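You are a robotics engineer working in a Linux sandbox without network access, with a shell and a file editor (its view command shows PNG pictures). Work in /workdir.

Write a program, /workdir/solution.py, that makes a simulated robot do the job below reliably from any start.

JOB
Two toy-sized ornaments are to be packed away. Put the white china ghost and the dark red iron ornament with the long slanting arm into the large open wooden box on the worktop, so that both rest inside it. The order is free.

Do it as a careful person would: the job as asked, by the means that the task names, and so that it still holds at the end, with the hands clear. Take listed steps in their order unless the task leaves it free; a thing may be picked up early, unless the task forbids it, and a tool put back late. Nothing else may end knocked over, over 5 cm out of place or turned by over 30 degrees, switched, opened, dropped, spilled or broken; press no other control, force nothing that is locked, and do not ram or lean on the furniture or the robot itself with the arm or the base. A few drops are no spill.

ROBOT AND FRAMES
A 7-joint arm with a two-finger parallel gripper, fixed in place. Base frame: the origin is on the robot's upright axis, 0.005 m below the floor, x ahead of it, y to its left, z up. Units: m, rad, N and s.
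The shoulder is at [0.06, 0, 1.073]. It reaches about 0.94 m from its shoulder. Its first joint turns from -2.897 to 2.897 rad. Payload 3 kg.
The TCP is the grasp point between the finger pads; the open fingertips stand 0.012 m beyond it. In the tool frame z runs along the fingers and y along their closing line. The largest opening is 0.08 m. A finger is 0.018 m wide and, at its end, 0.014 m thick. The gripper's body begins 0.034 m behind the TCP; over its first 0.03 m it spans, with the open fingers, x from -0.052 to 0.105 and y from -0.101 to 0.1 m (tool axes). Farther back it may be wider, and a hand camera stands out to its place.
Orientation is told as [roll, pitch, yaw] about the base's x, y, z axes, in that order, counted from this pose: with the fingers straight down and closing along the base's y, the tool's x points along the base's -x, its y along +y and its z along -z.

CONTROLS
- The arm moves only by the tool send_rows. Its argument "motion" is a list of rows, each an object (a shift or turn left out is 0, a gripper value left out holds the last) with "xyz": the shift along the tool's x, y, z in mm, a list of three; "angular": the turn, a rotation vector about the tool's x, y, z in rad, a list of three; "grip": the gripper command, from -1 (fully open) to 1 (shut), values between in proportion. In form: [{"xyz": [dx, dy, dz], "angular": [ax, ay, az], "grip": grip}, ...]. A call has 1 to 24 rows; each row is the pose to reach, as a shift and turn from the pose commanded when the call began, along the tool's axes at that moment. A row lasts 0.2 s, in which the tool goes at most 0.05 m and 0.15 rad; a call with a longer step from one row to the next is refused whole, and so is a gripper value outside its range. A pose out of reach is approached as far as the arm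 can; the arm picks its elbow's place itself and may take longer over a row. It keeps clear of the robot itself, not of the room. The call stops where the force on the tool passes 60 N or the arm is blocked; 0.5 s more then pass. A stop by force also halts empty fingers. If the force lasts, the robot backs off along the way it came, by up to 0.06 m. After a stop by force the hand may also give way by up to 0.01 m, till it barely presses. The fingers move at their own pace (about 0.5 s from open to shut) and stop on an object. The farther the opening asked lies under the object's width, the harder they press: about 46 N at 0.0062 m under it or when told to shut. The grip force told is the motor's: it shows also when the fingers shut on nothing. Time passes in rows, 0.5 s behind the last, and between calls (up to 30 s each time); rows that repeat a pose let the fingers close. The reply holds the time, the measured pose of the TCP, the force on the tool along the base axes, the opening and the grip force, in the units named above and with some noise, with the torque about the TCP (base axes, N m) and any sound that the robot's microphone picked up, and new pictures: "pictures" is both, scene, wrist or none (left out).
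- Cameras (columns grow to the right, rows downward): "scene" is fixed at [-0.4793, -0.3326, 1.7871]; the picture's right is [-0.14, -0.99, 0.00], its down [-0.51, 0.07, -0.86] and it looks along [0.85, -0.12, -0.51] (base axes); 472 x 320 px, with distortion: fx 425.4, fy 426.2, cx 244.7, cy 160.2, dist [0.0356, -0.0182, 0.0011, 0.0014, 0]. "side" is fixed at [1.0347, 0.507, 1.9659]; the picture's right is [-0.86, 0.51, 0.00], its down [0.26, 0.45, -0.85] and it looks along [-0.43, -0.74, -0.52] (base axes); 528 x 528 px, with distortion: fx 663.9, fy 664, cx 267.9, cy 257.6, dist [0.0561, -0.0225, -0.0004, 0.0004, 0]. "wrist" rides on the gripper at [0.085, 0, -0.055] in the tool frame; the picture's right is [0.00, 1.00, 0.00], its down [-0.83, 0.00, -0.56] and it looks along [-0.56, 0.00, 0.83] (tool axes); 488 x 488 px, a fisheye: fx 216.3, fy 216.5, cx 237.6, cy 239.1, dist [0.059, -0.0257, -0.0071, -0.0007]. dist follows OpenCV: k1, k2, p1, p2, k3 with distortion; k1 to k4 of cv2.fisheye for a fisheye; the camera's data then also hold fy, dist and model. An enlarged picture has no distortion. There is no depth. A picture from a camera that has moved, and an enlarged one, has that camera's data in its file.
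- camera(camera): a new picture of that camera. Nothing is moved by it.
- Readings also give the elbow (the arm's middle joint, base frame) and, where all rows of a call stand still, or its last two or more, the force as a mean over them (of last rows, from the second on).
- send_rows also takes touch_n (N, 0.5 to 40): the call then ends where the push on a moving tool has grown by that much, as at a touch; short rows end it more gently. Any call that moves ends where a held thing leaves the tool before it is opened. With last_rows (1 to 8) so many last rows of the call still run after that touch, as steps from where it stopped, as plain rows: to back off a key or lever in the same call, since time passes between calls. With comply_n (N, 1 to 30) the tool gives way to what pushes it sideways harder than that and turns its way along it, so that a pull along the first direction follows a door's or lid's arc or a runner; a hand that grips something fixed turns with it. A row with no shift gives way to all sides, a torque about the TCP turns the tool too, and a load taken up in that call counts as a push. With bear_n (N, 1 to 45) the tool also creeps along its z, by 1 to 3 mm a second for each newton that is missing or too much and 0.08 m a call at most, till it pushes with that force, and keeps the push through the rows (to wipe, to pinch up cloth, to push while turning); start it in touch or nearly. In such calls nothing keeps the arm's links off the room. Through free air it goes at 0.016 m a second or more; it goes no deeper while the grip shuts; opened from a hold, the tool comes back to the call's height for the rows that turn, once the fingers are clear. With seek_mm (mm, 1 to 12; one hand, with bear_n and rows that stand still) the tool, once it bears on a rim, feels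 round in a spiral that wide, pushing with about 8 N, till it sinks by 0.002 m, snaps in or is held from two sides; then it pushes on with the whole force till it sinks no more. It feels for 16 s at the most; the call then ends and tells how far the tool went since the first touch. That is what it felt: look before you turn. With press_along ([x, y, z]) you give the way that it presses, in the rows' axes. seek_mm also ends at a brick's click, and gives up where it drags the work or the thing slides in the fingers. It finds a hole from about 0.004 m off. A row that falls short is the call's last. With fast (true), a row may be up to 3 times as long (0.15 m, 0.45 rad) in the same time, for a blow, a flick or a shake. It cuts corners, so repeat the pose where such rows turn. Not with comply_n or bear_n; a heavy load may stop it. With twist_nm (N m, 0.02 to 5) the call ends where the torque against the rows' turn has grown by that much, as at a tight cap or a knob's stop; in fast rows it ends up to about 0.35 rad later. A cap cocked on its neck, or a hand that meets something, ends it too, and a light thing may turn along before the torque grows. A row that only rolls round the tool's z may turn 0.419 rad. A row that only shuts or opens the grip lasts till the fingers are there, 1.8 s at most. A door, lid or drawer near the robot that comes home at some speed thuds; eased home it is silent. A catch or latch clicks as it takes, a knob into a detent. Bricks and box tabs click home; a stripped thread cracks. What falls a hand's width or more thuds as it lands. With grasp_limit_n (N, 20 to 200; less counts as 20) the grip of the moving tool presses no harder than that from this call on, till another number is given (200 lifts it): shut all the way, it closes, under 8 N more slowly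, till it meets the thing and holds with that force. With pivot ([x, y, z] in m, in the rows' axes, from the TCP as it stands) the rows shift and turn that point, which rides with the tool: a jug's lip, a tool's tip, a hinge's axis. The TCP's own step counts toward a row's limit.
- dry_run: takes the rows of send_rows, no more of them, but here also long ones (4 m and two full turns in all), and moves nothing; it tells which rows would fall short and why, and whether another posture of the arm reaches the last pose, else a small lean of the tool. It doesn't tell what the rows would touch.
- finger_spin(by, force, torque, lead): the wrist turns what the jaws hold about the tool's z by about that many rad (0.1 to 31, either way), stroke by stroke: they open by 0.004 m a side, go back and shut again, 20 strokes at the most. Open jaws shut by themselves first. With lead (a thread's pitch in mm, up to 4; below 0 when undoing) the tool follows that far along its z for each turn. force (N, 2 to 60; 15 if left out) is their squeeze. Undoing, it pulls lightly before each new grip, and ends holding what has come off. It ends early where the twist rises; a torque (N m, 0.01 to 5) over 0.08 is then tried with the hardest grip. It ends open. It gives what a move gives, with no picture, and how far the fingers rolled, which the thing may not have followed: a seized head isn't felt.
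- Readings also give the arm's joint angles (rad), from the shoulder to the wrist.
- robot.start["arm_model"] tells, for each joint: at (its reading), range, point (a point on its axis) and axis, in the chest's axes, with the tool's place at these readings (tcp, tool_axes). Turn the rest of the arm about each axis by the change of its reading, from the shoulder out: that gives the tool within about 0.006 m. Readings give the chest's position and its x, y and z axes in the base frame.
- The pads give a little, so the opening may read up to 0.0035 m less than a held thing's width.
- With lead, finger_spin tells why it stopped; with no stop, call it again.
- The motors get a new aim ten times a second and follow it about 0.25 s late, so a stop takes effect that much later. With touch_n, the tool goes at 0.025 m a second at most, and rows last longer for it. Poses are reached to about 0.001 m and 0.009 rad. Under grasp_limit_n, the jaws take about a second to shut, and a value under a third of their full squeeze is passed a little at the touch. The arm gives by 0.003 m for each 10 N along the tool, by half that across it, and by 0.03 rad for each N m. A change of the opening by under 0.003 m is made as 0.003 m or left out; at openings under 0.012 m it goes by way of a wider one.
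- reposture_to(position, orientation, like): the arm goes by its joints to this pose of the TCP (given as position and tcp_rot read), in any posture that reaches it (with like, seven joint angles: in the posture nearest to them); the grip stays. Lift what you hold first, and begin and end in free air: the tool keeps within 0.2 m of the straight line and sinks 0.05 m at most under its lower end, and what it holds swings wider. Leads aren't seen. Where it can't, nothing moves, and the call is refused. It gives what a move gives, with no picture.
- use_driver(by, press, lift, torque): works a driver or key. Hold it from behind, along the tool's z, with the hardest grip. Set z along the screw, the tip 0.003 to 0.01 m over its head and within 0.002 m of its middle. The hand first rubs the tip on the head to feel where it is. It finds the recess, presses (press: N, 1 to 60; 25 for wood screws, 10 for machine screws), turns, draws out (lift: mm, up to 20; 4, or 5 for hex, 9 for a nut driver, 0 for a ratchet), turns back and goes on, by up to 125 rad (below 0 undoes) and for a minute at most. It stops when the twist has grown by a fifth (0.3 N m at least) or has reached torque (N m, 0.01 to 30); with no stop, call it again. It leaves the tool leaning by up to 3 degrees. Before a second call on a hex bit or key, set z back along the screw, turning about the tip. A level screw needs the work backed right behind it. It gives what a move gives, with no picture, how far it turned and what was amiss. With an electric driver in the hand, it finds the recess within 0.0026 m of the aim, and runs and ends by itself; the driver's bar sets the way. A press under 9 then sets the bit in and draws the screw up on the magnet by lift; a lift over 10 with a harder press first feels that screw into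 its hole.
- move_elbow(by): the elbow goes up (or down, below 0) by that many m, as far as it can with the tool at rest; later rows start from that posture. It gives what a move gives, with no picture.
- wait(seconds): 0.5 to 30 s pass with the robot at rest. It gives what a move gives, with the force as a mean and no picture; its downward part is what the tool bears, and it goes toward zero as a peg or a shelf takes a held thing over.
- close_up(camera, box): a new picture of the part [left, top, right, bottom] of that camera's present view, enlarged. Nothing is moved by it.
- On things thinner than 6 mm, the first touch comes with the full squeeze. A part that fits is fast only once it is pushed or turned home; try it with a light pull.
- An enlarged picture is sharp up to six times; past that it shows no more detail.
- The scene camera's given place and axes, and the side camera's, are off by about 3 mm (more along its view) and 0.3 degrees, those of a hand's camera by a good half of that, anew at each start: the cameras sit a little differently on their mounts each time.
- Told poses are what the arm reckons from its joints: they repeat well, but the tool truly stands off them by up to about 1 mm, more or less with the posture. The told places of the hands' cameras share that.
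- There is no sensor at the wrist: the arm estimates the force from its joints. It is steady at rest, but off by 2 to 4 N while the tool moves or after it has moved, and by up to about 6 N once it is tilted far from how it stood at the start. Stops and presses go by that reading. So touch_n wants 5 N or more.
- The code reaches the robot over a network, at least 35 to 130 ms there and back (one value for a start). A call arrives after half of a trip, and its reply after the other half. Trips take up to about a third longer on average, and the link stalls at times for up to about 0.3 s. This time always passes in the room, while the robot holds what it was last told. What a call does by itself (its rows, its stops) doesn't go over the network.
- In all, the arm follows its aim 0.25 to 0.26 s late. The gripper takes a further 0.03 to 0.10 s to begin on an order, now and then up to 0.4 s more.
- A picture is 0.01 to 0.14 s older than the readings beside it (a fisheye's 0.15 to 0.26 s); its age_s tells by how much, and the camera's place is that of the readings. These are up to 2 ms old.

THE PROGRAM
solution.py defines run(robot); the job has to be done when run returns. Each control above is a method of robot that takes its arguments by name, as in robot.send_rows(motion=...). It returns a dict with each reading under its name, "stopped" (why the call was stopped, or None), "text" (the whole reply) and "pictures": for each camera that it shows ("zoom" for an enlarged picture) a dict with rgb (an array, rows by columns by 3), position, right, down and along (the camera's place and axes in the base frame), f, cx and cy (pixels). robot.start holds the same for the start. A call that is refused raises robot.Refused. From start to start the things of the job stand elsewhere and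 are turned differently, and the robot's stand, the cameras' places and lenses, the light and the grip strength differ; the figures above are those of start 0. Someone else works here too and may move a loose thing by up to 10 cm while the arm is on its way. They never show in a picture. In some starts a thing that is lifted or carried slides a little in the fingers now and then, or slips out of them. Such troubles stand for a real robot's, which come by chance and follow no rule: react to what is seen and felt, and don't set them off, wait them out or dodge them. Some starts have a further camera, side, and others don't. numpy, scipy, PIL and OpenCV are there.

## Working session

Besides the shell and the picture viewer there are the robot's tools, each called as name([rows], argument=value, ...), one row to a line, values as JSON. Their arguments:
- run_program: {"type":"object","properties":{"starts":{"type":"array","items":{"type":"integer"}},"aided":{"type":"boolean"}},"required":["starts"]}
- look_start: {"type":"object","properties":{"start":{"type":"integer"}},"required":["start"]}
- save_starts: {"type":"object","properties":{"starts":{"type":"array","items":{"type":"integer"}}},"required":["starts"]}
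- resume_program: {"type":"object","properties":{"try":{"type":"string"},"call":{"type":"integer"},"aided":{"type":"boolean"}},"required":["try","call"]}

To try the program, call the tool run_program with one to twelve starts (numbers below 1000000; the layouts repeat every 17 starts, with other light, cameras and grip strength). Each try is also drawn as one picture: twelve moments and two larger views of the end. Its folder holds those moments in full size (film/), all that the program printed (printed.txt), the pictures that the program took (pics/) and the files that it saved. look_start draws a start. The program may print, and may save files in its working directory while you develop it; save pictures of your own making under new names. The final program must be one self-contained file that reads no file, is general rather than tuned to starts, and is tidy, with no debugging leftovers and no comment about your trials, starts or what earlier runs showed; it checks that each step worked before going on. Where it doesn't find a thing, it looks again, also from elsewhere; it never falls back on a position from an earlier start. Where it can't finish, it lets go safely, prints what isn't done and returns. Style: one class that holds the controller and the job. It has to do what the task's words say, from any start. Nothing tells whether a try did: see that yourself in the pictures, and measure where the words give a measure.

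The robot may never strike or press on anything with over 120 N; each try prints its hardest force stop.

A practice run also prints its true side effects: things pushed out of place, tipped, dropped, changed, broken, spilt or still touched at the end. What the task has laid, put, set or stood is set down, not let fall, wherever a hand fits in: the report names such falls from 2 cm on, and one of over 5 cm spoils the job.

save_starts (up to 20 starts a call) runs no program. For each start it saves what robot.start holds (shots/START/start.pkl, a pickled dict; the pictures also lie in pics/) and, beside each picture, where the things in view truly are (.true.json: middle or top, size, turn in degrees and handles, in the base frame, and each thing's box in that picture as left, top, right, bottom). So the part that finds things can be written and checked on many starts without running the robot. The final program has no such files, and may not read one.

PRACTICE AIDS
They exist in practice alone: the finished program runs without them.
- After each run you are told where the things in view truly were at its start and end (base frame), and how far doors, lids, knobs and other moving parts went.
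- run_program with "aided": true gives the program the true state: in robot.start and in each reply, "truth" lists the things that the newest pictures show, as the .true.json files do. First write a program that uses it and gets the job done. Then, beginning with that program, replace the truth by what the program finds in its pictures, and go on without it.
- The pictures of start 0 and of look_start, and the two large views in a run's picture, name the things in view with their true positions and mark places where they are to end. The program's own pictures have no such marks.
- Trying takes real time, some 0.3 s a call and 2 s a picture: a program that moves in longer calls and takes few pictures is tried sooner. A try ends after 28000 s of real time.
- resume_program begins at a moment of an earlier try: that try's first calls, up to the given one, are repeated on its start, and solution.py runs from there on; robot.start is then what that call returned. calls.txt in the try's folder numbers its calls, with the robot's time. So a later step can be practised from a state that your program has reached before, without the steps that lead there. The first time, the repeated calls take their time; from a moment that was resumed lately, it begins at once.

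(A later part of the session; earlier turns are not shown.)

```bash
cd /workdir && cat solution.py | head -c 29000
```

```text
"""Pack the china ghost and the iron ornament into the open wooden box.

Shape models of the furniture, the box and the two ornaments are fitted to the
pictures. Grasps, set-downs and the ways between them are then chosen with a
sphere model of the arm, and every step is checked by sight or by feel.
"""
import itertools

import cv2
import numpy as np
from scipy.ndimage import gaussian_filter
from scipy.spatial import ConvexHull
from scipy.spatial.transform import Rotation


class Packer:
    """Perception, planning, arm control and the job. Poses are 4x4 matrices in the base frame."""

    # Blocks are (x0, x1, y0, y1, z0, z1). The kitchen's frame lies on the worktop at the
    # microwave's front left corner, with x towards the wall; its pose is found in the pictures.
    WORKTOP_HEIGHT = 0.91  # a standard kitchen's; only seeds the search
    WORKTOP = (-0.155, 0.47, -0.565, 1.7, -0.04, 0.0)
    MICROWAVE = (0.0, 0.38, -0.515, 0.0, 0.0, 0.3)
    SHELF = (0.175, 0.47, -0.16, 1.7, 0.505, 0.545)
    FURNITURE = (WORKTOP, MICROWAVE, SHELF)
    KEEP_OUT = (
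        (-1.5, 0.47, -1.5, 2.0, -1.0, 0.0),        # all under the worktop's level
        (0.47, 1.0, -1.5, 2.0, -1.0, 2.0),         # wall
        (0.175, 0.47, -0.16, 1.7, 0.545, 1.5),     # what stands on the shelf
        (0.15, 0.47, -1.5, -0.16, 0.52, 1.5),      # wine rack
        (0.07, 0.2, 0.12, 0.36, 0.56, 1.5),        # hanging plant
        (0.23, 0.47, -0.08, -0.04, 0.42, 0.505),   # shelf brackets
        (0.35, 0.47, -0.08, -0.04, 0.31, 0.42),
        (0.23, 0.47, 0.78, 0.83, 0.42, 0.505),
        (0.35, 0.47, 0.78, 0.83, 0.31, 0.42),
        (-0.05, 0.0, -0.4, -0.35, 0.04, 0.27),     # microwave's handle
        (0.13, 0.265, -0.415, -0.28, 0.3, 0.445),  # skull
        (-0.155, 0.47, 0.85, 1.7, 0.0, 0.03),      # cutting board
    )
    # Where an ornament may be while it is not seen: on the microwave, and on the worktop or the box.
    HAUNTS = ((*MICROWAVE[:5], 0.44), (*WORKTOP[:5], 0.19))
    STAND = (
        (-0.03, 0.15, -0.09, 0.09, 0.0, 1.13),     # the arm's foot and shoulder
        (-0.195, -0.135, 0.138, 0.198, 0.0, 1.5),  # mast
        (-0.2, -0.08, 0.1, 0.29, 1.5, 1.6),        # mast head
    )
    BOX, BOX_WALL = (-0.21, 0.21, -0.15, 0.15, 0.0, 0.09), 0.01
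    TRAY, TRAY_WALL = (-0.08, 0.08, -0.1, 0.1, 0.0, 0.03), 0.006
    TRAY_SEAT = (0.105, -0.117, 0.3)  # on the microwave; only seeds the search

    # Spheres (x, y, z, radius) round the upper arm, the elbow, the forearm and the wrist, by link.
    LINKS = {
        2: [(0.0, 0.0, -0.08, 0.065), (0.02, 0.02, -0.03, 0.065)],
        3: [(0.0, -0.055, 0.0, 0.062), (0.0, 0.055, 0.0, 0.062), (-0.05, 0.0, 0.04, 0.06)],
        4: [(0.0, 0.0, -0.29, 0.06), (0.0, 0.01, -0.23, 0.06), (0.0, 0.05, -0.18, 0.045),
            (0.0, 0.075, -0.125, 0.042), (0.0, 0.08, -0.065, 0.045), (0.0, 0.075, 0.0, 0.057),
            (0.0, 0.005, 0.0, 0.06)],
    }
    FINGERS_DOWN = np.diag([-1.0, 1.0, -1.0])
    CAMERA = np.array([0.085, 0.0, -0.055])
    SIGHT_LINE = np.array([-0.44, 0.0, 0.898])  # from the hand's camera, passing clear of the fingers
    MAX_OPENING = 0.08
    EMPTY = 0.005
    ROW_TIME = 0.2

    STANDOFF, LIFT, HOVER = 0.09, 0.045, 0.11
    GRIPS = ((0.08, -0.001, 0.0), (0.018, -0.001, 1.5), (0.012, -0.004, 4.0))  # spare opening, depth, cost
    ROOMY, TOO_TIGHT, UNFIT = 0.035, 0.004, 100.0
    GOOD_EDGES, ENOUGH_IN_SIGHT, FAIR_MATCH, SURE_MATCH = 0.25, 0.6, 0.55, 0.8
    CLOSE = 0.17  # within this distance the hand's camera sees only part of a thing
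    NEAR, CLEAR, FAR = 0.3, 0.42, 0.65  # up to these it tells a thing's height, its pose, its place
    SHADES = (60, 30, 20)  # histogram bins of redness, blueness and lightness
    ROUNDS, ATTEMPTS = 3, 7

    def __init__(self, robot):
        self.robot = robot
        self.state = robot.start
        self.random = np.random.default_rng(0)
        self.build_arm(robot.start["arm_model"], robot.start["chest position"])
        self.shapes = {"iron": self.iron_shape(), "ghost": self.ghost_shape()}
        for shape in self.shapes.values():
            shape["corners"] = np.concatenate(shape["parts"])
            shape["rests"] = self.resting_poses(shape)
        self.kitchen = self.tray = self.box = None
        self.things = dict.fromkeys(self.shapes)  # each thing's last known pose
        self.sightings = {}                       # for the things whose pose is certain, the view that showed it
        self.setbacks = dict.fromkeys(self.shapes, 0)
        self.dropped, self.fallen = set(), set()  # the things that ever slipped out, and those not set down since
        self.sought, self.opening = "iron", self.MAX_OPENING
        self.held = self.hold = self.origin = self.origin_joints = None
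        self.looked, self.blocked = [], []        # earlier viewpoints, and tool poses that could not be reached

    # ------------------------------------------------------------------ geometry

    @staticmethod
    def pose(position=(0.0, 0.0, 0.0), turn=np.eye(3)):
        position, turn = np.asarray(position, float), np.asarray(turn, float)
        poses = np.zeros(np.broadcast_shapes(position.shape[:-1], turn.shape[:-2]) + (4, 4))
        poses[..., :3, :3], poses[..., :3, 3], poses[..., 3, 3] = turn, position, 1.0
        return poses

    @staticmethod
    def turn(vectors):
        vectors = np.asarray(vectors, float)
        return Rotation.from_rotvec(vectors.reshape(-1, 3)).as_matrix().reshape(vectors.shape + (3,))

    @classmethod
    def level_pose(cls, values):
        """Poses from rows of (x, y, z, yaw)."""
        values = np.asarray(values, float)
        return cls.pose(values[..., :3], cls.turn(values[..., 3:] * [0, 0, 1]))

    @staticmethod
    def carry(poses, points):
        """Points given in the frames of these poses, in the frame that holds the poses."""
        return np.asarray(points) @ np.swapaxes(poses[..., :3, :3], -1, -2) + poses[..., None, :3, 3]

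    @staticmethod
    def shift(first, second):
        """How far poses are apart, a turn counting at 0.1 m from the axis."""
        change = first - second
        return np.linalg.norm(change[..., :3, 3], axis=-1) + 0.07 * np.linalg.norm(change[..., :3, :3], axis=(-2, -1))

    @staticmethod
    def unit(vectors):
        return vectors / (np.linalg.norm(vectors, axis=-1, keepdims=True) + 1e-12)

    @staticmethod
    def grid(*axes):
        return np.stack(np.meshgrid(*axes, indexing="ij"), -1).reshape(-1, len(axes)).astype(float)

    @staticmethod
    def hollow(block, wall):
        """The floor and the four walls of an open box."""
        x0, x1, y0, y1, z0, z1 = block
        return [(x0, x1, y0, y1, z0, z0 + wall),
                (x0, x0 + wall, y0, y1, z0, z1), (x1 - wall, x1, y0, y1, z0, z1),
                (x0, x1, y0, y0 + wall, z0, z1), (x0, x1, y1 - wall, y1, z0, z1)]

    @classmethod
    def edges(cls, block, spacing):
        """Points along the edges of a block, each followed by its edge's direction."""
        rows = []
        for a, b in itertools.combinations(cls.grid(block[0:2], block[2:4], block[4:6]), 2):
            if np.count_nonzero(a != b) == 1:
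                count = max(2, round(np.linalg.norm(b - a) / spacing))
                rows += [np.r_[a + (b - a) * (i + 0.5) / count, cls.unit(b - a)] for i in range(count)]
        return np.array(rows)

    @classmethod
    def climb(cls, score, values, steps, halvings):
        """Pattern search for the values with the highest score; score takes rows of values."""
        values, steps = np.array(values, float), np.array(steps, float)
        pattern = cls.grid(*[(0, -1, 1) if step else (0,) for step in steps])
        if np.count_nonzero(steps) > 4:
            pattern = pattern[np.count_nonzero(pattern, axis=1) <= 2]
        for _ in range(8 * halvings):
            trials = values + pattern * steps
            scores = score(trials)
            best = int(np.argmax(scores))
            values = trials[best]
            if best == 0:
                steps, halvings = steps / 2, halvings - 1
                if not halvings:
                    break
        return values, scores[best]

    @classmethod
    def hidden(cls, eye, points, solids, slack=0.008):
        """Whether the line of sight from the eye to each point passes through a solid."""
        blocked = np.zeros(np.broadcast_shapes(np.shape(eye), points.shape)[:-1], bool)
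        for frame, blocks in solids:
            start = (eye - frame[:3, 3]) @ frame[:3, :3]
            ray = (points - eye) @ frame[:3, :3] + 1e-9
            reach = 1 - slack / np.linalg.norm(ray, axis=-1)
            for block in np.asarray(blocks):
                low, high = (block[0:6:2] - start) / ray, (block[1:6:2] - start) / ray
                enter, leave = np.minimum(low, high).max(-1), np.maximum(low, high).min(-1)
                blocked |= (enter < leave) & (leave > 0) & (enter < reach)
        return blocked

    @staticmethod
    def gaps_to_solids(points, solids):
        """Each point's distance from the nearest solid, below zero inside of one."""
        gaps = np.full(points.shape[:-1], 1.0, np.float32)
        for frame, blocks in solids:
            local = np.moveaxis((points - frame[:3, 3]) @ frame[:3, :3], -1, 0).astype(np.float32, order="C")
            for block in blocks:
                x, y, z = (np.maximum(block[2 * i] - local[i], local[i] - block[2 * i + 1]) for i in range(3))
                outside = np.sqrt(np.maximum(x, 0) ** 2 + np.maximum(y, 0) ** 2 + np.maximum(z, 0) ** 2)
                gaps = np.minimum(gaps, outside + np.minimum(np.maximum(np.maximum(x, y), z), 0))
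        return gaps

    def solids(self):
        """The furniture, the tray and the box, each as its pose and its blocks."""
        return [(self.kitchen, self.FURNITURE), (self.tray, self.hollow(self.TRAY, self.TRAY_WALL)),
                (self.box, self.hollow(self.BOX, self.BOX_WALL))]

    def tool(self):
        turn = Rotation.from_euler("xyz", self.state["tcp_rot"]).as_matrix() @ self.FINGERS_DOWN
        return self.pose(self.state["position"], turn)

    # ------------------------------------------------------------------ pictures

    @staticmethod
    def project(view, points):
        offset = points - view["position"]
        x, y, z = offset @ view["right"], offset @ view["down"], offset @ view["along"]
        k = view.get("dist", np.zeros(5))
        if view.get("model") == "fisheye":
            radius = np.hypot(x, y) + 1e-9
            angle = np.minimum(np.arctan2(radius, z), 1.5)
            a2 = angle * angle
            scale = angle * (1 + a2 * (k[0] + a2 * (k[1] + a2 * (k[2] + a2 * k[3])))) / radius
            x, y = x * scale, y * scale
        else:
            x, y = x / np.maximum(z, 1e-3), y / np.maximum(z, 1e-3)
            r2 = np.minimum(x * x + y * y, 2.0)
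            scale = 1 + r2 * (k[0] + r2 * k[1])
            x, y = (x * scale + 2 * k[2] * x * y + k[3] * (r2 + 2 * x * x),
                    y * scale + 2 * k[3] * x * y + k[2] * (r2 + 2 * y * y))
        return np.stack([view["f"] * x + view["cx"], view.get("fy", view["f"]) * y + view["cy"]], -1)

    @staticmethod
    def sample(layer, pixels):
        """The layer's values at these pixels, zero outside of the picture."""
        flat = pixels.reshape(-1, 2).astype(np.float32)
        rows = np.resize(flat, (len(flat) // 1024 + 1, 1024, 2))
        values = cv2.remap(layer, np.clip(rows, -9, 9999), None, cv2.INTER_LINEAR)
        return values.reshape((-1,) + layer.shape[2:])[:len(flat)].reshape(pixels.shape[:-1] + layer.shape[2:])

    def fisheye_rays(self, view):
        """Each pixel's direction of sight, and its distance from the picture's middle."""
        height, width = view["rgb"].shape[:2]
        row, column = np.mgrid[:height, :width]
        x, y = (column - view["cx"]) / view["f"], (row - view["cy"]) / view["fy"]
        radius = np.hypot(x, y) + 1e-9
        angles, k = np.linspace(0, 1.3, 200), view["dist"]
        angle = np.interp(radius, angles * np.polyval(np.r_[k[::-1], 1], angles ** 2), angles)
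        local = np.stack([x * np.sin(angle) / radius, y * np.sin(angle) / radius, np.cos(angle)], -1)
        return local @ np.array([view["right"], view["down"], view["along"]]), radius

    def prepare(self, picture):
        """A picture with the mask of its usable pixels and its layers of edge and colour evidence."""
        view = dict(picture)
        colour = cv2.GaussianBlur(view["rgb"].astype(np.float32), (0, 0), 0.8)
        usable = np.ones(colour.shape[:2], bool)
        if view.get("model") == "fisheye":
            view["rays"], radius = self.fisheye_rays(view)
            gap = self.state["width"] / 2
            hand = [(-0.03, 0.024, -0.11, 0.11, -0.1, -0.033)]
            for side in (-1, 1):
                hand += [(-0.011, 0.011, *sorted((side * (gap - 0.002), side * (gap + 0.016))), -0.015, 0.014),
                         (-0.013, 0.013, *sorted((side * gap, side * (gap + 0.029))), -0.04, -0.009)]
            usable = (radius < 1.1) & ~self.hidden(view["position"], view["position"] + view["rays"],
                                                   [(self.tool(), hand)])
        view["usable"] = usable
        red, green, blue = np.moveaxis(colour, -1, 0)
        soft = lambda value, scale: np.clip(value / scale, -1, 1)
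        view["wood"] = usable * np.minimum.reduce([soft(red - 1.4 * blue, 20), soft(red - 0.95 * green, 10),
                                                   soft(red - 80, 20)])
        view["wall"] = usable * soft(green - 1.15 * red - 5, 10)
        view["dark"] = usable * soft(85 - colour.max(-1), 25)
        redness, blueness = np.log((red + 6) / (green + 6)), np.log((blue + 6) / (green + 6))
        light = np.log(colour.max(-1) + 6)
        view["red"] = np.minimum(soft(redness - np.minimum(0.6, 0.22 - 0.8 * blueness), 0.15), soft(light - 3.1, 0.4))
        view["iron"] = usable * view["red"]
        view["ghost"] = usable * np.minimum.reduce([soft(0.55 + blueness - redness, 0.15), soft(redness + 0.2, 0.08),
                                                    soft(0.35 - redness, 0.08), soft(light - 4.1, 0.4)])
        bins = 20 * (redness + 1), 10 * (blueness + 2), 5 * (light - 2)
        view["shades"] = np.ravel_multi_index([axis.astype(int) for axis in bins], self.SHADES, mode="clip")

        tone = np.log(colour + 20)
        dx, dy = cv2.Sobel(tone, cv2.CV_32F, 1, 0) / 8, cv2.Sobel(tone, cv2.CV_32F, 0, 1) / 8
        edge = np.stack([(dx * dx - dy * dy).sum(-1), (2 * dx * dy).sum(-1)], -1)
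        energy = (dx * dx + dy * dy).sum(-1, keepdims=True)
        edge *= np.sqrt(energy) / (np.sqrt(energy) + 0.04) / (energy + 1e-9)
        edge *= cv2.erode(usable.astype(np.uint8), np.ones((5, 5), np.uint8))[..., None]
        view["edges"] = [cv2.GaussianBlur(edge, (0, 0), sigma) * sigma ** 0.5 for sigma in (0.7, 2.5)]
        return view

    def edge_support(self, view, poses, wire, coarse):
        """For each pose and each point of a wire model: how well the picture has that edge there."""
        pixels = self.project(view, self.carry(poses, wire[:, :3]))
        along = self.unit(self.project(view, self.carry(poses, wire[:, :3] + 0.005 * wire[:, 3:])) - pixels)
        edge = self.sample(view["edges"][coarse], pixels)
        x, y = along[..., 0], along[..., 1]
        return edge[..., 0] * (y * y - x * x) - edge[..., 1] * 2 * x * y

    def in_sight(self, view, points, solids):
        usable = self.sample(view["usable"].astype(np.float32), self.project(view, points)) > 0.99
        return usable & ~self.hidden(view["position"], points, solids)

    def fit_wire(self, views, frame, wire, blocks, others, lift):
        """Refine a level pose by the edges in sight; gives it with its mean edge support."""
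        for coarse, step in ((1, 0.012), (0, 0.003)):
            solids = others + [(frame, blocks)]
            seen = [wire[self.in_sight(view, self.carry(frame, wire[:, :3]), solids)] for view in views]

            def score(values):
                poses = frame @ self.level_pose(values)
                return sum(self.edge_support(view, poses, part, coarse).sum(-1) for view, part in zip(views, seen))

            values, total = self.climb(score, np.zeros(4), (step, step, lift * step, 2 * step), 3)
            frame = frame @ self.level_pose(values)
        return frame, total / max(sum(map(len, seen)), len(wire) / 4)

    # ------------------------------------------------------------------ finding the kitchen and the box

    def guess_kitchen(self, views):
        """Likely poses of the kitchen, by where wood, wall and the black microwave show."""
        probes = [
            ("wood", 1.0, np.r_[self.grid(np.arange(-0.12, 0.45, 0.11), np.arange(0.05, 1.1, 0.15), 0),
                                self.grid((-0.12, -0.05), np.arange(-0.5, 0, 0.1), 0)]),
            ("wood", -0.7, self.grid((-0.21, -0.28), np.arange(-0.5, 1.1, 0.1), 0)),
            ("wall", 0.7, self.grid(0.47, np.arange(0.1, 1.1, 0.12), (0.06, 0.25))),
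            ("dark", 1.0, self.grid((0.04, 0.2, 0.34), np.arange(-0.46, 0, 0.14), (0.04, 0.25))),
        ]

        def score(values):
            poses = np.linalg.inv(self.level_pose(values))
            return sum(weight * self.sample(view[layer], self.project(view, self.carry(poses, points))).mean(-1)
                       for view in views for layer, weight, points in probes)

        stands = self.grid(np.arange(-0.85, -0.2, 0.07), np.arange(-0.6, 1.1, 0.07), -self.WORKTOP_HEIGHT,
                           np.radians(np.arange(0, 360, 8)))
        best = stands[np.argsort(-score(stands))[:4]]
        return [np.linalg.inv(self.level_pose(self.climb(score, values, (0.03, 0.03, 0, 0.06), 3)[0]))
                for values in best]

    def fit_kitchen(self, views, guesses):
        """The kitchen's best pose near one of these guesses, with its edge support."""
        microwave = (*self.MICROWAVE[:4], 0.012, 0.297)
        wire = np.concatenate([self.edges(self.WORKTOP, 0.04), self.edges(self.SHELF, 0.06),
                               self.edges(microwave, 0.015), self.edges(self.TRAY, 0.02) + (*self.TRAY_SEAT, 0, 0, 0)])
        wire = wire[(wire[:, 1] < 1.0) & (wire[:, 2] >= 0)]
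        return max((self.fit_wire(views, guess, wire, self.FURNITURE, [], 0.5) for guess in guesses),
                   key=lambda fit: fit[1])

    def guess_container(self, views, block, places):
        """The likeliest of these places (x, y, z, yaw) in the kitchen for an open box, by the edges of its rim."""
        rim = self.edges(block, 0.03)
        rim = rim[rim[:, 2] == block[5]]
        poses = self.kitchen @ self.level_pose(places)
        scores = sum(self.edge_support(view, poses, rim, 1).mean(-1) for view in views)
        guesses = []
        for _ in range(6):
            best = np.argmax(scores)
            guesses.append(poses[best])
            scores[(np.abs(places - places[best]) < (0.2 * block[1], 0.2 * block[1], 1, 0.2)).all(-1)] = -np.inf
        return guesses

    def fit_container(self, views, block, wall, guesses):
        """An open box's best pose near one of these guesses, with its edge support."""
        x0, x1, y0, y1, z0, z1 = block
        inner = self.edges((x0 + wall, x1 - wall, y0 + wall, y1 - wall, z0 + wall, z1), 0.015)
        wire, others = np.r_[self.edges(block, 0.015), inner], [(self.kitchen, self.FURNITURE)]
        return max((self.fit_wire(views, guess, wire, self.hollow(block, wall), others, 0) for guess in guesses),
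                   key=lambda fit: fit[1])

    def search_box(self, views):
        """The box's best pose on the worktop, with its edge support; in doubt, the one nearer to its last place."""
        places = self.grid(np.arange(-0.1, 0.36, 0.015), np.arange(0.12, 1.0, 0.015), 0,
                           np.radians(np.arange(0, 180, 5)))
        guesses = self.guess_container(views, self.BOX, places)
        if self.box is None:
            return self.fit_container(views, self.BOX, self.BOX_WALL, guesses)
        fits = [self.fit_container(views, self.BOX, self.BOX_WALL, [guess]) for guess in [self.box] + guesses]
        return max(fits, key=lambda fit: fit[1] - min(0.3 * np.linalg.norm((fit[0] - self.box)[:3, 3]), 0.09))

    # ------------------------------------------------------------------ the ornaments

    @classmethod
    def tube(cls, start, end, first_radius, last_radius, sides=12):
        """Corners of a tapered tube whose axis lies in the x-z plane."""
        across = np.array([0.0, 1.0, 0.0])
        other = np.cross(cls.unit(np.subtract(end, start)), across)
        angles = np.arange(sides) * 2 * np.pi / sides
        ring = np.outer(np.cos(angles), across) + np.outer(np.sin(angles), other)
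        return np.r_[start + first_radius * ring, end + last_radius * ring]

    @classmethod
    def iron_shape(cls):
        """Plate, post, slanting arm and ring.

        A handle is (middle, axis, width, cost, limit): the fingers close across the axis, and their closing
        line may have a part of at most 1 along the limit vector, so that no fingertip meets the post or plate.
        """
        tail, tip = np.array([-0.049, 0, 0.0825]), np.array([0.111, 0, 0.0935])
        arm = [(tail + (tip - tail) * t, 0.0148 - 0.005 * t) for t in np.linspace(0, 1, 9)]
        ring = [np.array([-0.055 + 0.035 * np.cos(a), 0, 0.0565 + 0.04 * np.sin(a)])
                for a in np.linspace(0, 2 * np.pi, 13)]
        plate = (-0.049, 0.049, -0.035, 0.035, 0.0, 0.007)
        parts = [cls.grid((0, *plate[0:2]), (0, *plate[2:4]), plate[4:6]),
                 cls.tube((0, 0, 0.005), (0, 0, 0.072), 0.011, 0.011)]
        parts += [cls.tube(a, b, ra, rb) for (a, ra), (b, rb) in zip(arm[:-1:2], arm[2::2])]
        parts += [cls.tube(a, b, 0.004, 0.004, 6) for a, b in zip(ring, ring[1:])]
        spheres = np.r_[[(*point, radius) for point, radius in arm], [(*point, 0.006) for point in ring[4:11]],
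                        cls.grid(0, 0, (0.02, 0.04, 0.06), 0.012),
                        cls.grid((-0.044, 0, 0.044), (-0.03, 0, 0.03), 0.005, 0.007)]
        axis = cls.unit(tip - tail)
        handles = [((0.006, 0, 0.086), axis, 0.027, 0.0, (0, 0, 7)),
                   ((0.022, 0, 0.0874), axis, 0.026, 0.7, (0, 0, 0)),
                   ((0.036, 0, 0.0884), axis, 0.025, 3.0, (0, 0, 0)),
                   ((-0.022, 0, 0.0844), axis, 0.028, 3.0, (0, 0, 1.5)),
                   ((-0.009, 0, 0.048), (0, 0, 1), 0.04, 1.0, (0, 4, 0))]
        return dict(parts=parts, spheres=spheres, blocks=[plate], handles=handles, middle=np.array([0.005, 0, 0.05]),
                    radius=0.125, round=False)

    @classmethod
    def ghost_shape(cls):
        """A round head on a flaring skirt, with handles like the iron's."""
        profile = [(0, 0.036), (0.04, 0.033), (0.07, 0.0265), (0.088, 0.0215), (0.11, 0.0207),
                   (0.122, 0.015), (0.13, 0.004)]
        parts = [cls.tube((0, 0, a), (0, 0, b), ra, rb, 20) for (a, ra), (b, rb) in zip(profile, profile[1:])]
        hem = cls.tube((0, 0, 0.01), (0, 0, 0.02), 0.026, 0.026, 6)[:6]
        spheres = np.r_[[(0, 0, 0.033, 0.034), (0, 0, 0.06, 0.028), (0, 0, 0.085, 0.023), (0, 0, 0.109, 0.021)],
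                        np.c_[hem, np.full(6, 0.01)]]
        handles = [((0, 0, height), (0, 0, 1), width, cost, (0, 0, 0))
                   for height, width, cost in ((0.105, 0.042, 0.8), (0.098, 0.042, 0), (0.09, 0.043, 0),
                                               (0.065, 0.055, 1.0))]
        return dict(parts=parts, spheres=spheres, blocks=[], handles=handles, middle=np.array([0, 0, 0.05]),
                    radius=0.09, round=True)

    @classmethod
    def resting_poses(cls, shape):
        """The ways a shape can rest on a level surface, upright first, with its middle over the origin."""
        corners = shape["corners"] - shape["middle"]
        hull = ConvexHull(corners)
        downs = [np.array([0.0, 0.0, -1.0])]
        for facet, (*normal, offset) in sorted(zip(hull.simplices, hull.equations), key=lambda item: -item[1][3]):
            normal = np.array(normal)
            stable = np.linalg.lstsq(corners[facet].T, -offset * normal, rcond=None)[0].min() > -1e-6
            alike = [abs(normal[2] - down[2]) < 0.3 if shape["round"] else normal @ down > 0.95 for down in downs]
            if stable and -offset < 0.07 and normal[2] < 0.9 and not any(alike):
                downs.append(normal)
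        turns = [Rotation.align_vectors([[0, 0, -1]], [down])[0].as_matrix() for down in downs]
        return np.array([cls.pose((0, 0, (corners @ down).max()) - turn @ shape["middle"], turn)
                         for down, turn in zip(downs, turns)])

    def middle(self, name, pose):
        return self.carry(pose, self.shapes[name]["middle"][None])[..., 0, :]

    def corners(self, name, pose):
        return self.carry(pose, self.shapes[name]["corners"])

    def support_height(self, points):
        """The height of the surface under each of these points."""
        heights = np.full(len(points), self.kitchen[2, 3])
        tops = [(self.kitchen, self.MICROWAVE, self.MICROWAVE[5]), (self.tray, self.TRAY, self.TRAY_WALL),
                (self.box, self.BOX, self.BOX_WALL)]
        for frame, block, top in tops:
            x, y, _ = self.carry(np.linalg.inv(frame), points).T
            heights[(x > block[0]) & (x < block[1]) & (y > block[2]) & (y < block[3])] = frame[2, 3] + top
        return heights

    def screens(self, name):
        """The solids that can hide the named thing."""
        solids = self.solids()
        for other, pose in self.things.items():
            if other != name and pose is not None:
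                spheres = self.shapes[other]["spheres"]
                solids.append((pose, np.repeat(spheres[:, :3], 2, 1) + 0.9 * spheres[:, 3:] * ([-1, 1] * 3)))
        return solids

    def silhouette(self, view, name, pose, window):
        parts = self.shapes[name]["parts"]
        pixels = self.project(view, self.corners(name, pose)) - (window[1].start, window[0].start)
        pixels = np.round(16 * pixels).astype(np.int32)
        mask = np.zeros(view["usable"][window].shape, np.uint8)
        first = 0
        for part in parts:
            cv2.fillConvexPoly(mask, cv2.convexHull(pixels[first:first + len(part)]), 1, cv2.LINE_8, 4)
            first += len(part)
        return mask

    def surroundings(self, view, name, pose):
        """The picture's window round a thing, and which of its pixels nothing else hides."""
        eye, corners, distance = view["position"], self.corners(name, pose), self.distance(view, name, pose)
        pixels, border = self.project(view, corners), 6 + 0.025 * view["f"] / distance
        size = view["usable"].shape[::-1]
        left, top = np.clip(pixels.min(0) - border, 0, np.subtract(size, 4)).astype(int)
        right, bottom = np.clip(pixels.max(0) + border, (left + 4, top + 4), size).astype(int)
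        window = slice(top, bottom), slice(left, right)
        rays = view["rays"][window][::2, ::2]
        to_ground = max(eye[2] - corners[:, 2].min() - 0.004, 0.01) / np.maximum(-rays[..., 2], 1e-6)
        ends = eye + rays * np.minimum(distance - 0.015, to_ground)[..., None]
        covered = self.hidden(eye, ends, self.screens(name), 0.0).astype(np.uint8)
        covered = cv2.resize(cv2.dilate(covered, np.ones((2, 2), np.uint8)), (right - left, bottom - top))
        return window, view["usable"][window] & (covered == 0)

    def evidence(self, view, name, pose):
        """Like surroundings, and with a layer that tells each pixel's likeness to the thing (-1 to 1).

        It leans mostly on the colours found inside and outside of the outline, so the light does not matter.
        """
        window, clear = self.surroundings(view, name, pose)
        inside, shades = self.silhouette(view, name, pose, window) > 0, view["shades"][window]
        own, other = (gaussian_filter(np.bincount(part, minlength=np.prod(self.SHADES)).reshape(self.SHADES)
                                      / max(len(part), 1), 0.7).ravel()[shades]
                      for part in (shades[clear & inside], shades[clear & ~inside]))
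        layer = 0.7 * (own - other) / (own + other + 1e-5) + 0.3 * view[name][window]
        return window, clear, (clear * layer).astype(np.float32)

    def distance(self, view, name, pose):
        return np.linalg.norm(self.middle(name, pose) - view["position"])

    def shows(self, view, name, pose):
        """Whether the view would show enough of a thing at this pose."""
        points = self.carry(pose, self.shapes[name]["spheres"][:, :3])
        return (self.distance(view, name, pose) < self.FAR
                and self.in_sight(view, points, self.screens(name)).mean() >= self.ENOUGH_IN_SIGHT)

    def match(self, view, name, pose):
        """How well a patch of the thing's colour fills its outline at
```

View /workdir/runs/026_start318/film.png

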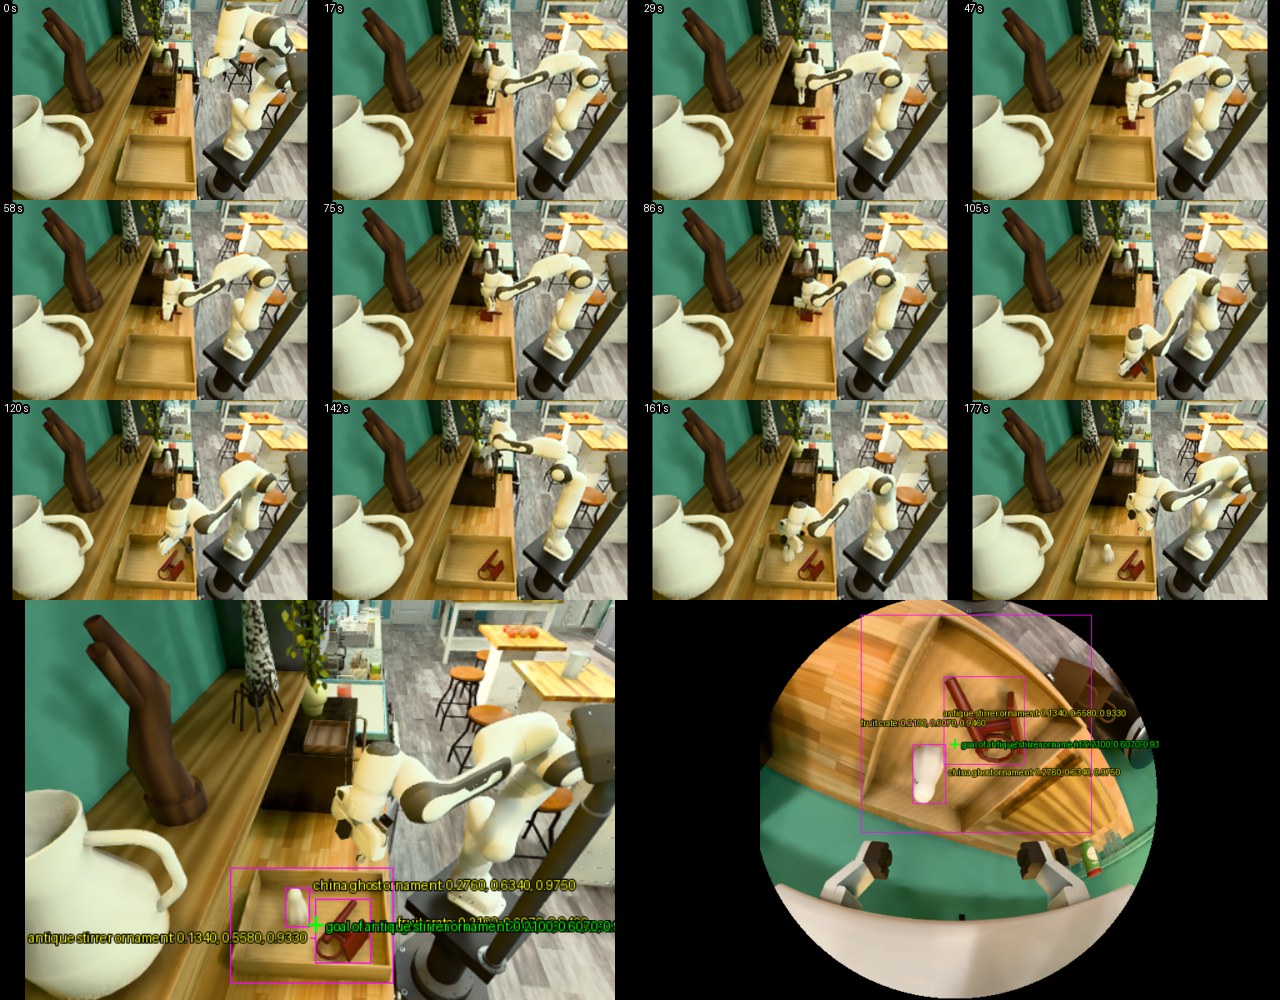

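```bash
cd /workdir && cut -c1-220 runs/026_start318/calls.txt; ls runs/026_start318/pics | head -80
```

```text
1 4.3 s reposture_to
2 5.6 s reposture_to
3 6.6 s reposture_to
4 7.6 s wait
5 7.7 s camera
6 10.1 s reposture_to
7 11.5 s reposture_to
8 12.8 s reposture_to
9 13.8 s wait
10 13.9 s camera
11 17.2 s reposture_to
12 18.2 s reposture_to
13 19.2 s reposture_to
14 20.2 s wait
15 20.3 s camera
16 23.3 s send_rows
17 24.4 s wait
18 24.4 s camera
19 29.3 s send_rows
20 31.0 s reposture_to
21 32.7 s reposture_to
22 34.2 s reposture_to
23 35.3 s wait
24 35.4 s camera
25 39.8 s reposture_to
26 41.1 s reposture_to
27 42.4 s reposture_to
28 43.5 s wait
29 43.5 s camera
30 46.5 s send_rows
31 47.6 s wait
32 47.6 s camera
33 50.4 s send_rows
34 51.5 s wait
35 51.6 s camera
36 53.4 s send_rows
37 54.5 s send_rows
38 56.1 s send_rows
39 58.0 s reposture_to
40 58.0 s camera
41 59.3 s send_rows
42 62.3 s send_rows
43 63.4 s reposture_to
44 64.2 s reposture_to
45 65.0 s reposture_to
46 66.1 s wait
47 66.1 s camera
48 69.5 s reposture_to
49 70.9 s reposture_to
50 72.3 s reposture_to
51 73.7 s reposture_to
52 75.1 s reposture_to
53 76.6 s reposture_to
54 78.0 s reposture_to
55 79.4 s reposture_to
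56 80.8 s reposture_to
57 81.9 s wait
58 81.9 s camera
59 84.9 s send_rows
60 86.0 s wait
61 86.0 s camera
62 88.9 s send_rows
63 89.9 s wait
64 90.0 s camera
65 92.0 s send_rows
66 93.0 s send_rows
67 94.5 s send_rows
68 96.4 s reposture_to
69 98.2 s reposture_to
70 99.2 s reposture_to
71 100.3 s wait
72 100.4 s camera
73 105.2 s send_rows
74 109.1 s send_rows
75 110.2 s send_rows
76 111.2 s send_rows
77 113.3 s send_rows
78 114.4 s wait
79 114.5 s camera
80 120.2 s send_rows
81 121.9 s reposture_to
82 124.2 s reposture_to
83 125.8 s reposture_to
84 126.9 s wait
85 127.0 s camera
86 131.1 s reposture_to
87 132.8 s reposture_to
88 133.8 s reposture_to
89 134.8 s wait
90 134.9 s camera
91 137.9 s send_rows
92 139.0 s wait
93 139.0 s camera
94 142.1 s send_rows
95 143.2 s wait
96 143.2 s camera
97 145.5 s send_rows
98 146.6 s send_rows
99 148.2 s send_rows
100 151.5 s reposture_to
101 153.1 s reposture_to
102 155.6 s reposture_to
103 156.6 s wait
104 156.7 s camera
105 161.3 s send_rows
106 163.6 s send_rows
107 164.8 s send_rows
108 166.0 s send_rows
109 166.9 s send_rows
110 169.1 s send_rows
111 170.2 s wait
112 170.2 s camera
113 170.5 s camera
114 170.6 s camera
115 173.9 s reposture_to
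116 174.9 s reposture_to
117 176.1 s reposture_to
118 177.1 s wait
119 177.2 s camera
000_scene.json
000_scene.png
000_side.json
000_side.png
000_wrist.json
000_wrist.png
006_wrist.json
006_wrist.png
012_wrist.json
012_wrist.png
018_wrist.json
018_wrist.png
022_wrist.json
022_wrist.png
030_wrist.json
030_wrist.png
036_wrist.json
036_wrist.png
040_wrist.json
040_wrist.png
043_wrist.json
043_wrist.png
050_wrist.json
050_wrist.png
058_wrist.json
058_wrist.png
072_wrist.json
072_wrist.png
076_wrist.json
076_wrist.png
079_wrist.json
079_wrist.png
089_wrist.json
089_wrist.png
098_wrist.json
098_wrist.png
106_wrist.json
106_wrist.png
112_wrist.json
112_wrist.png
115_wrist.json
115_wrist.png
119_wrist.json
119_wrist.png
128_wrist.json
128_wrist.png
138_wrist.json
138_wrist.png
139_scene.json
139_scene.png
140_side.json
140_side.png
145_wrist.json
145_wrist.png
```

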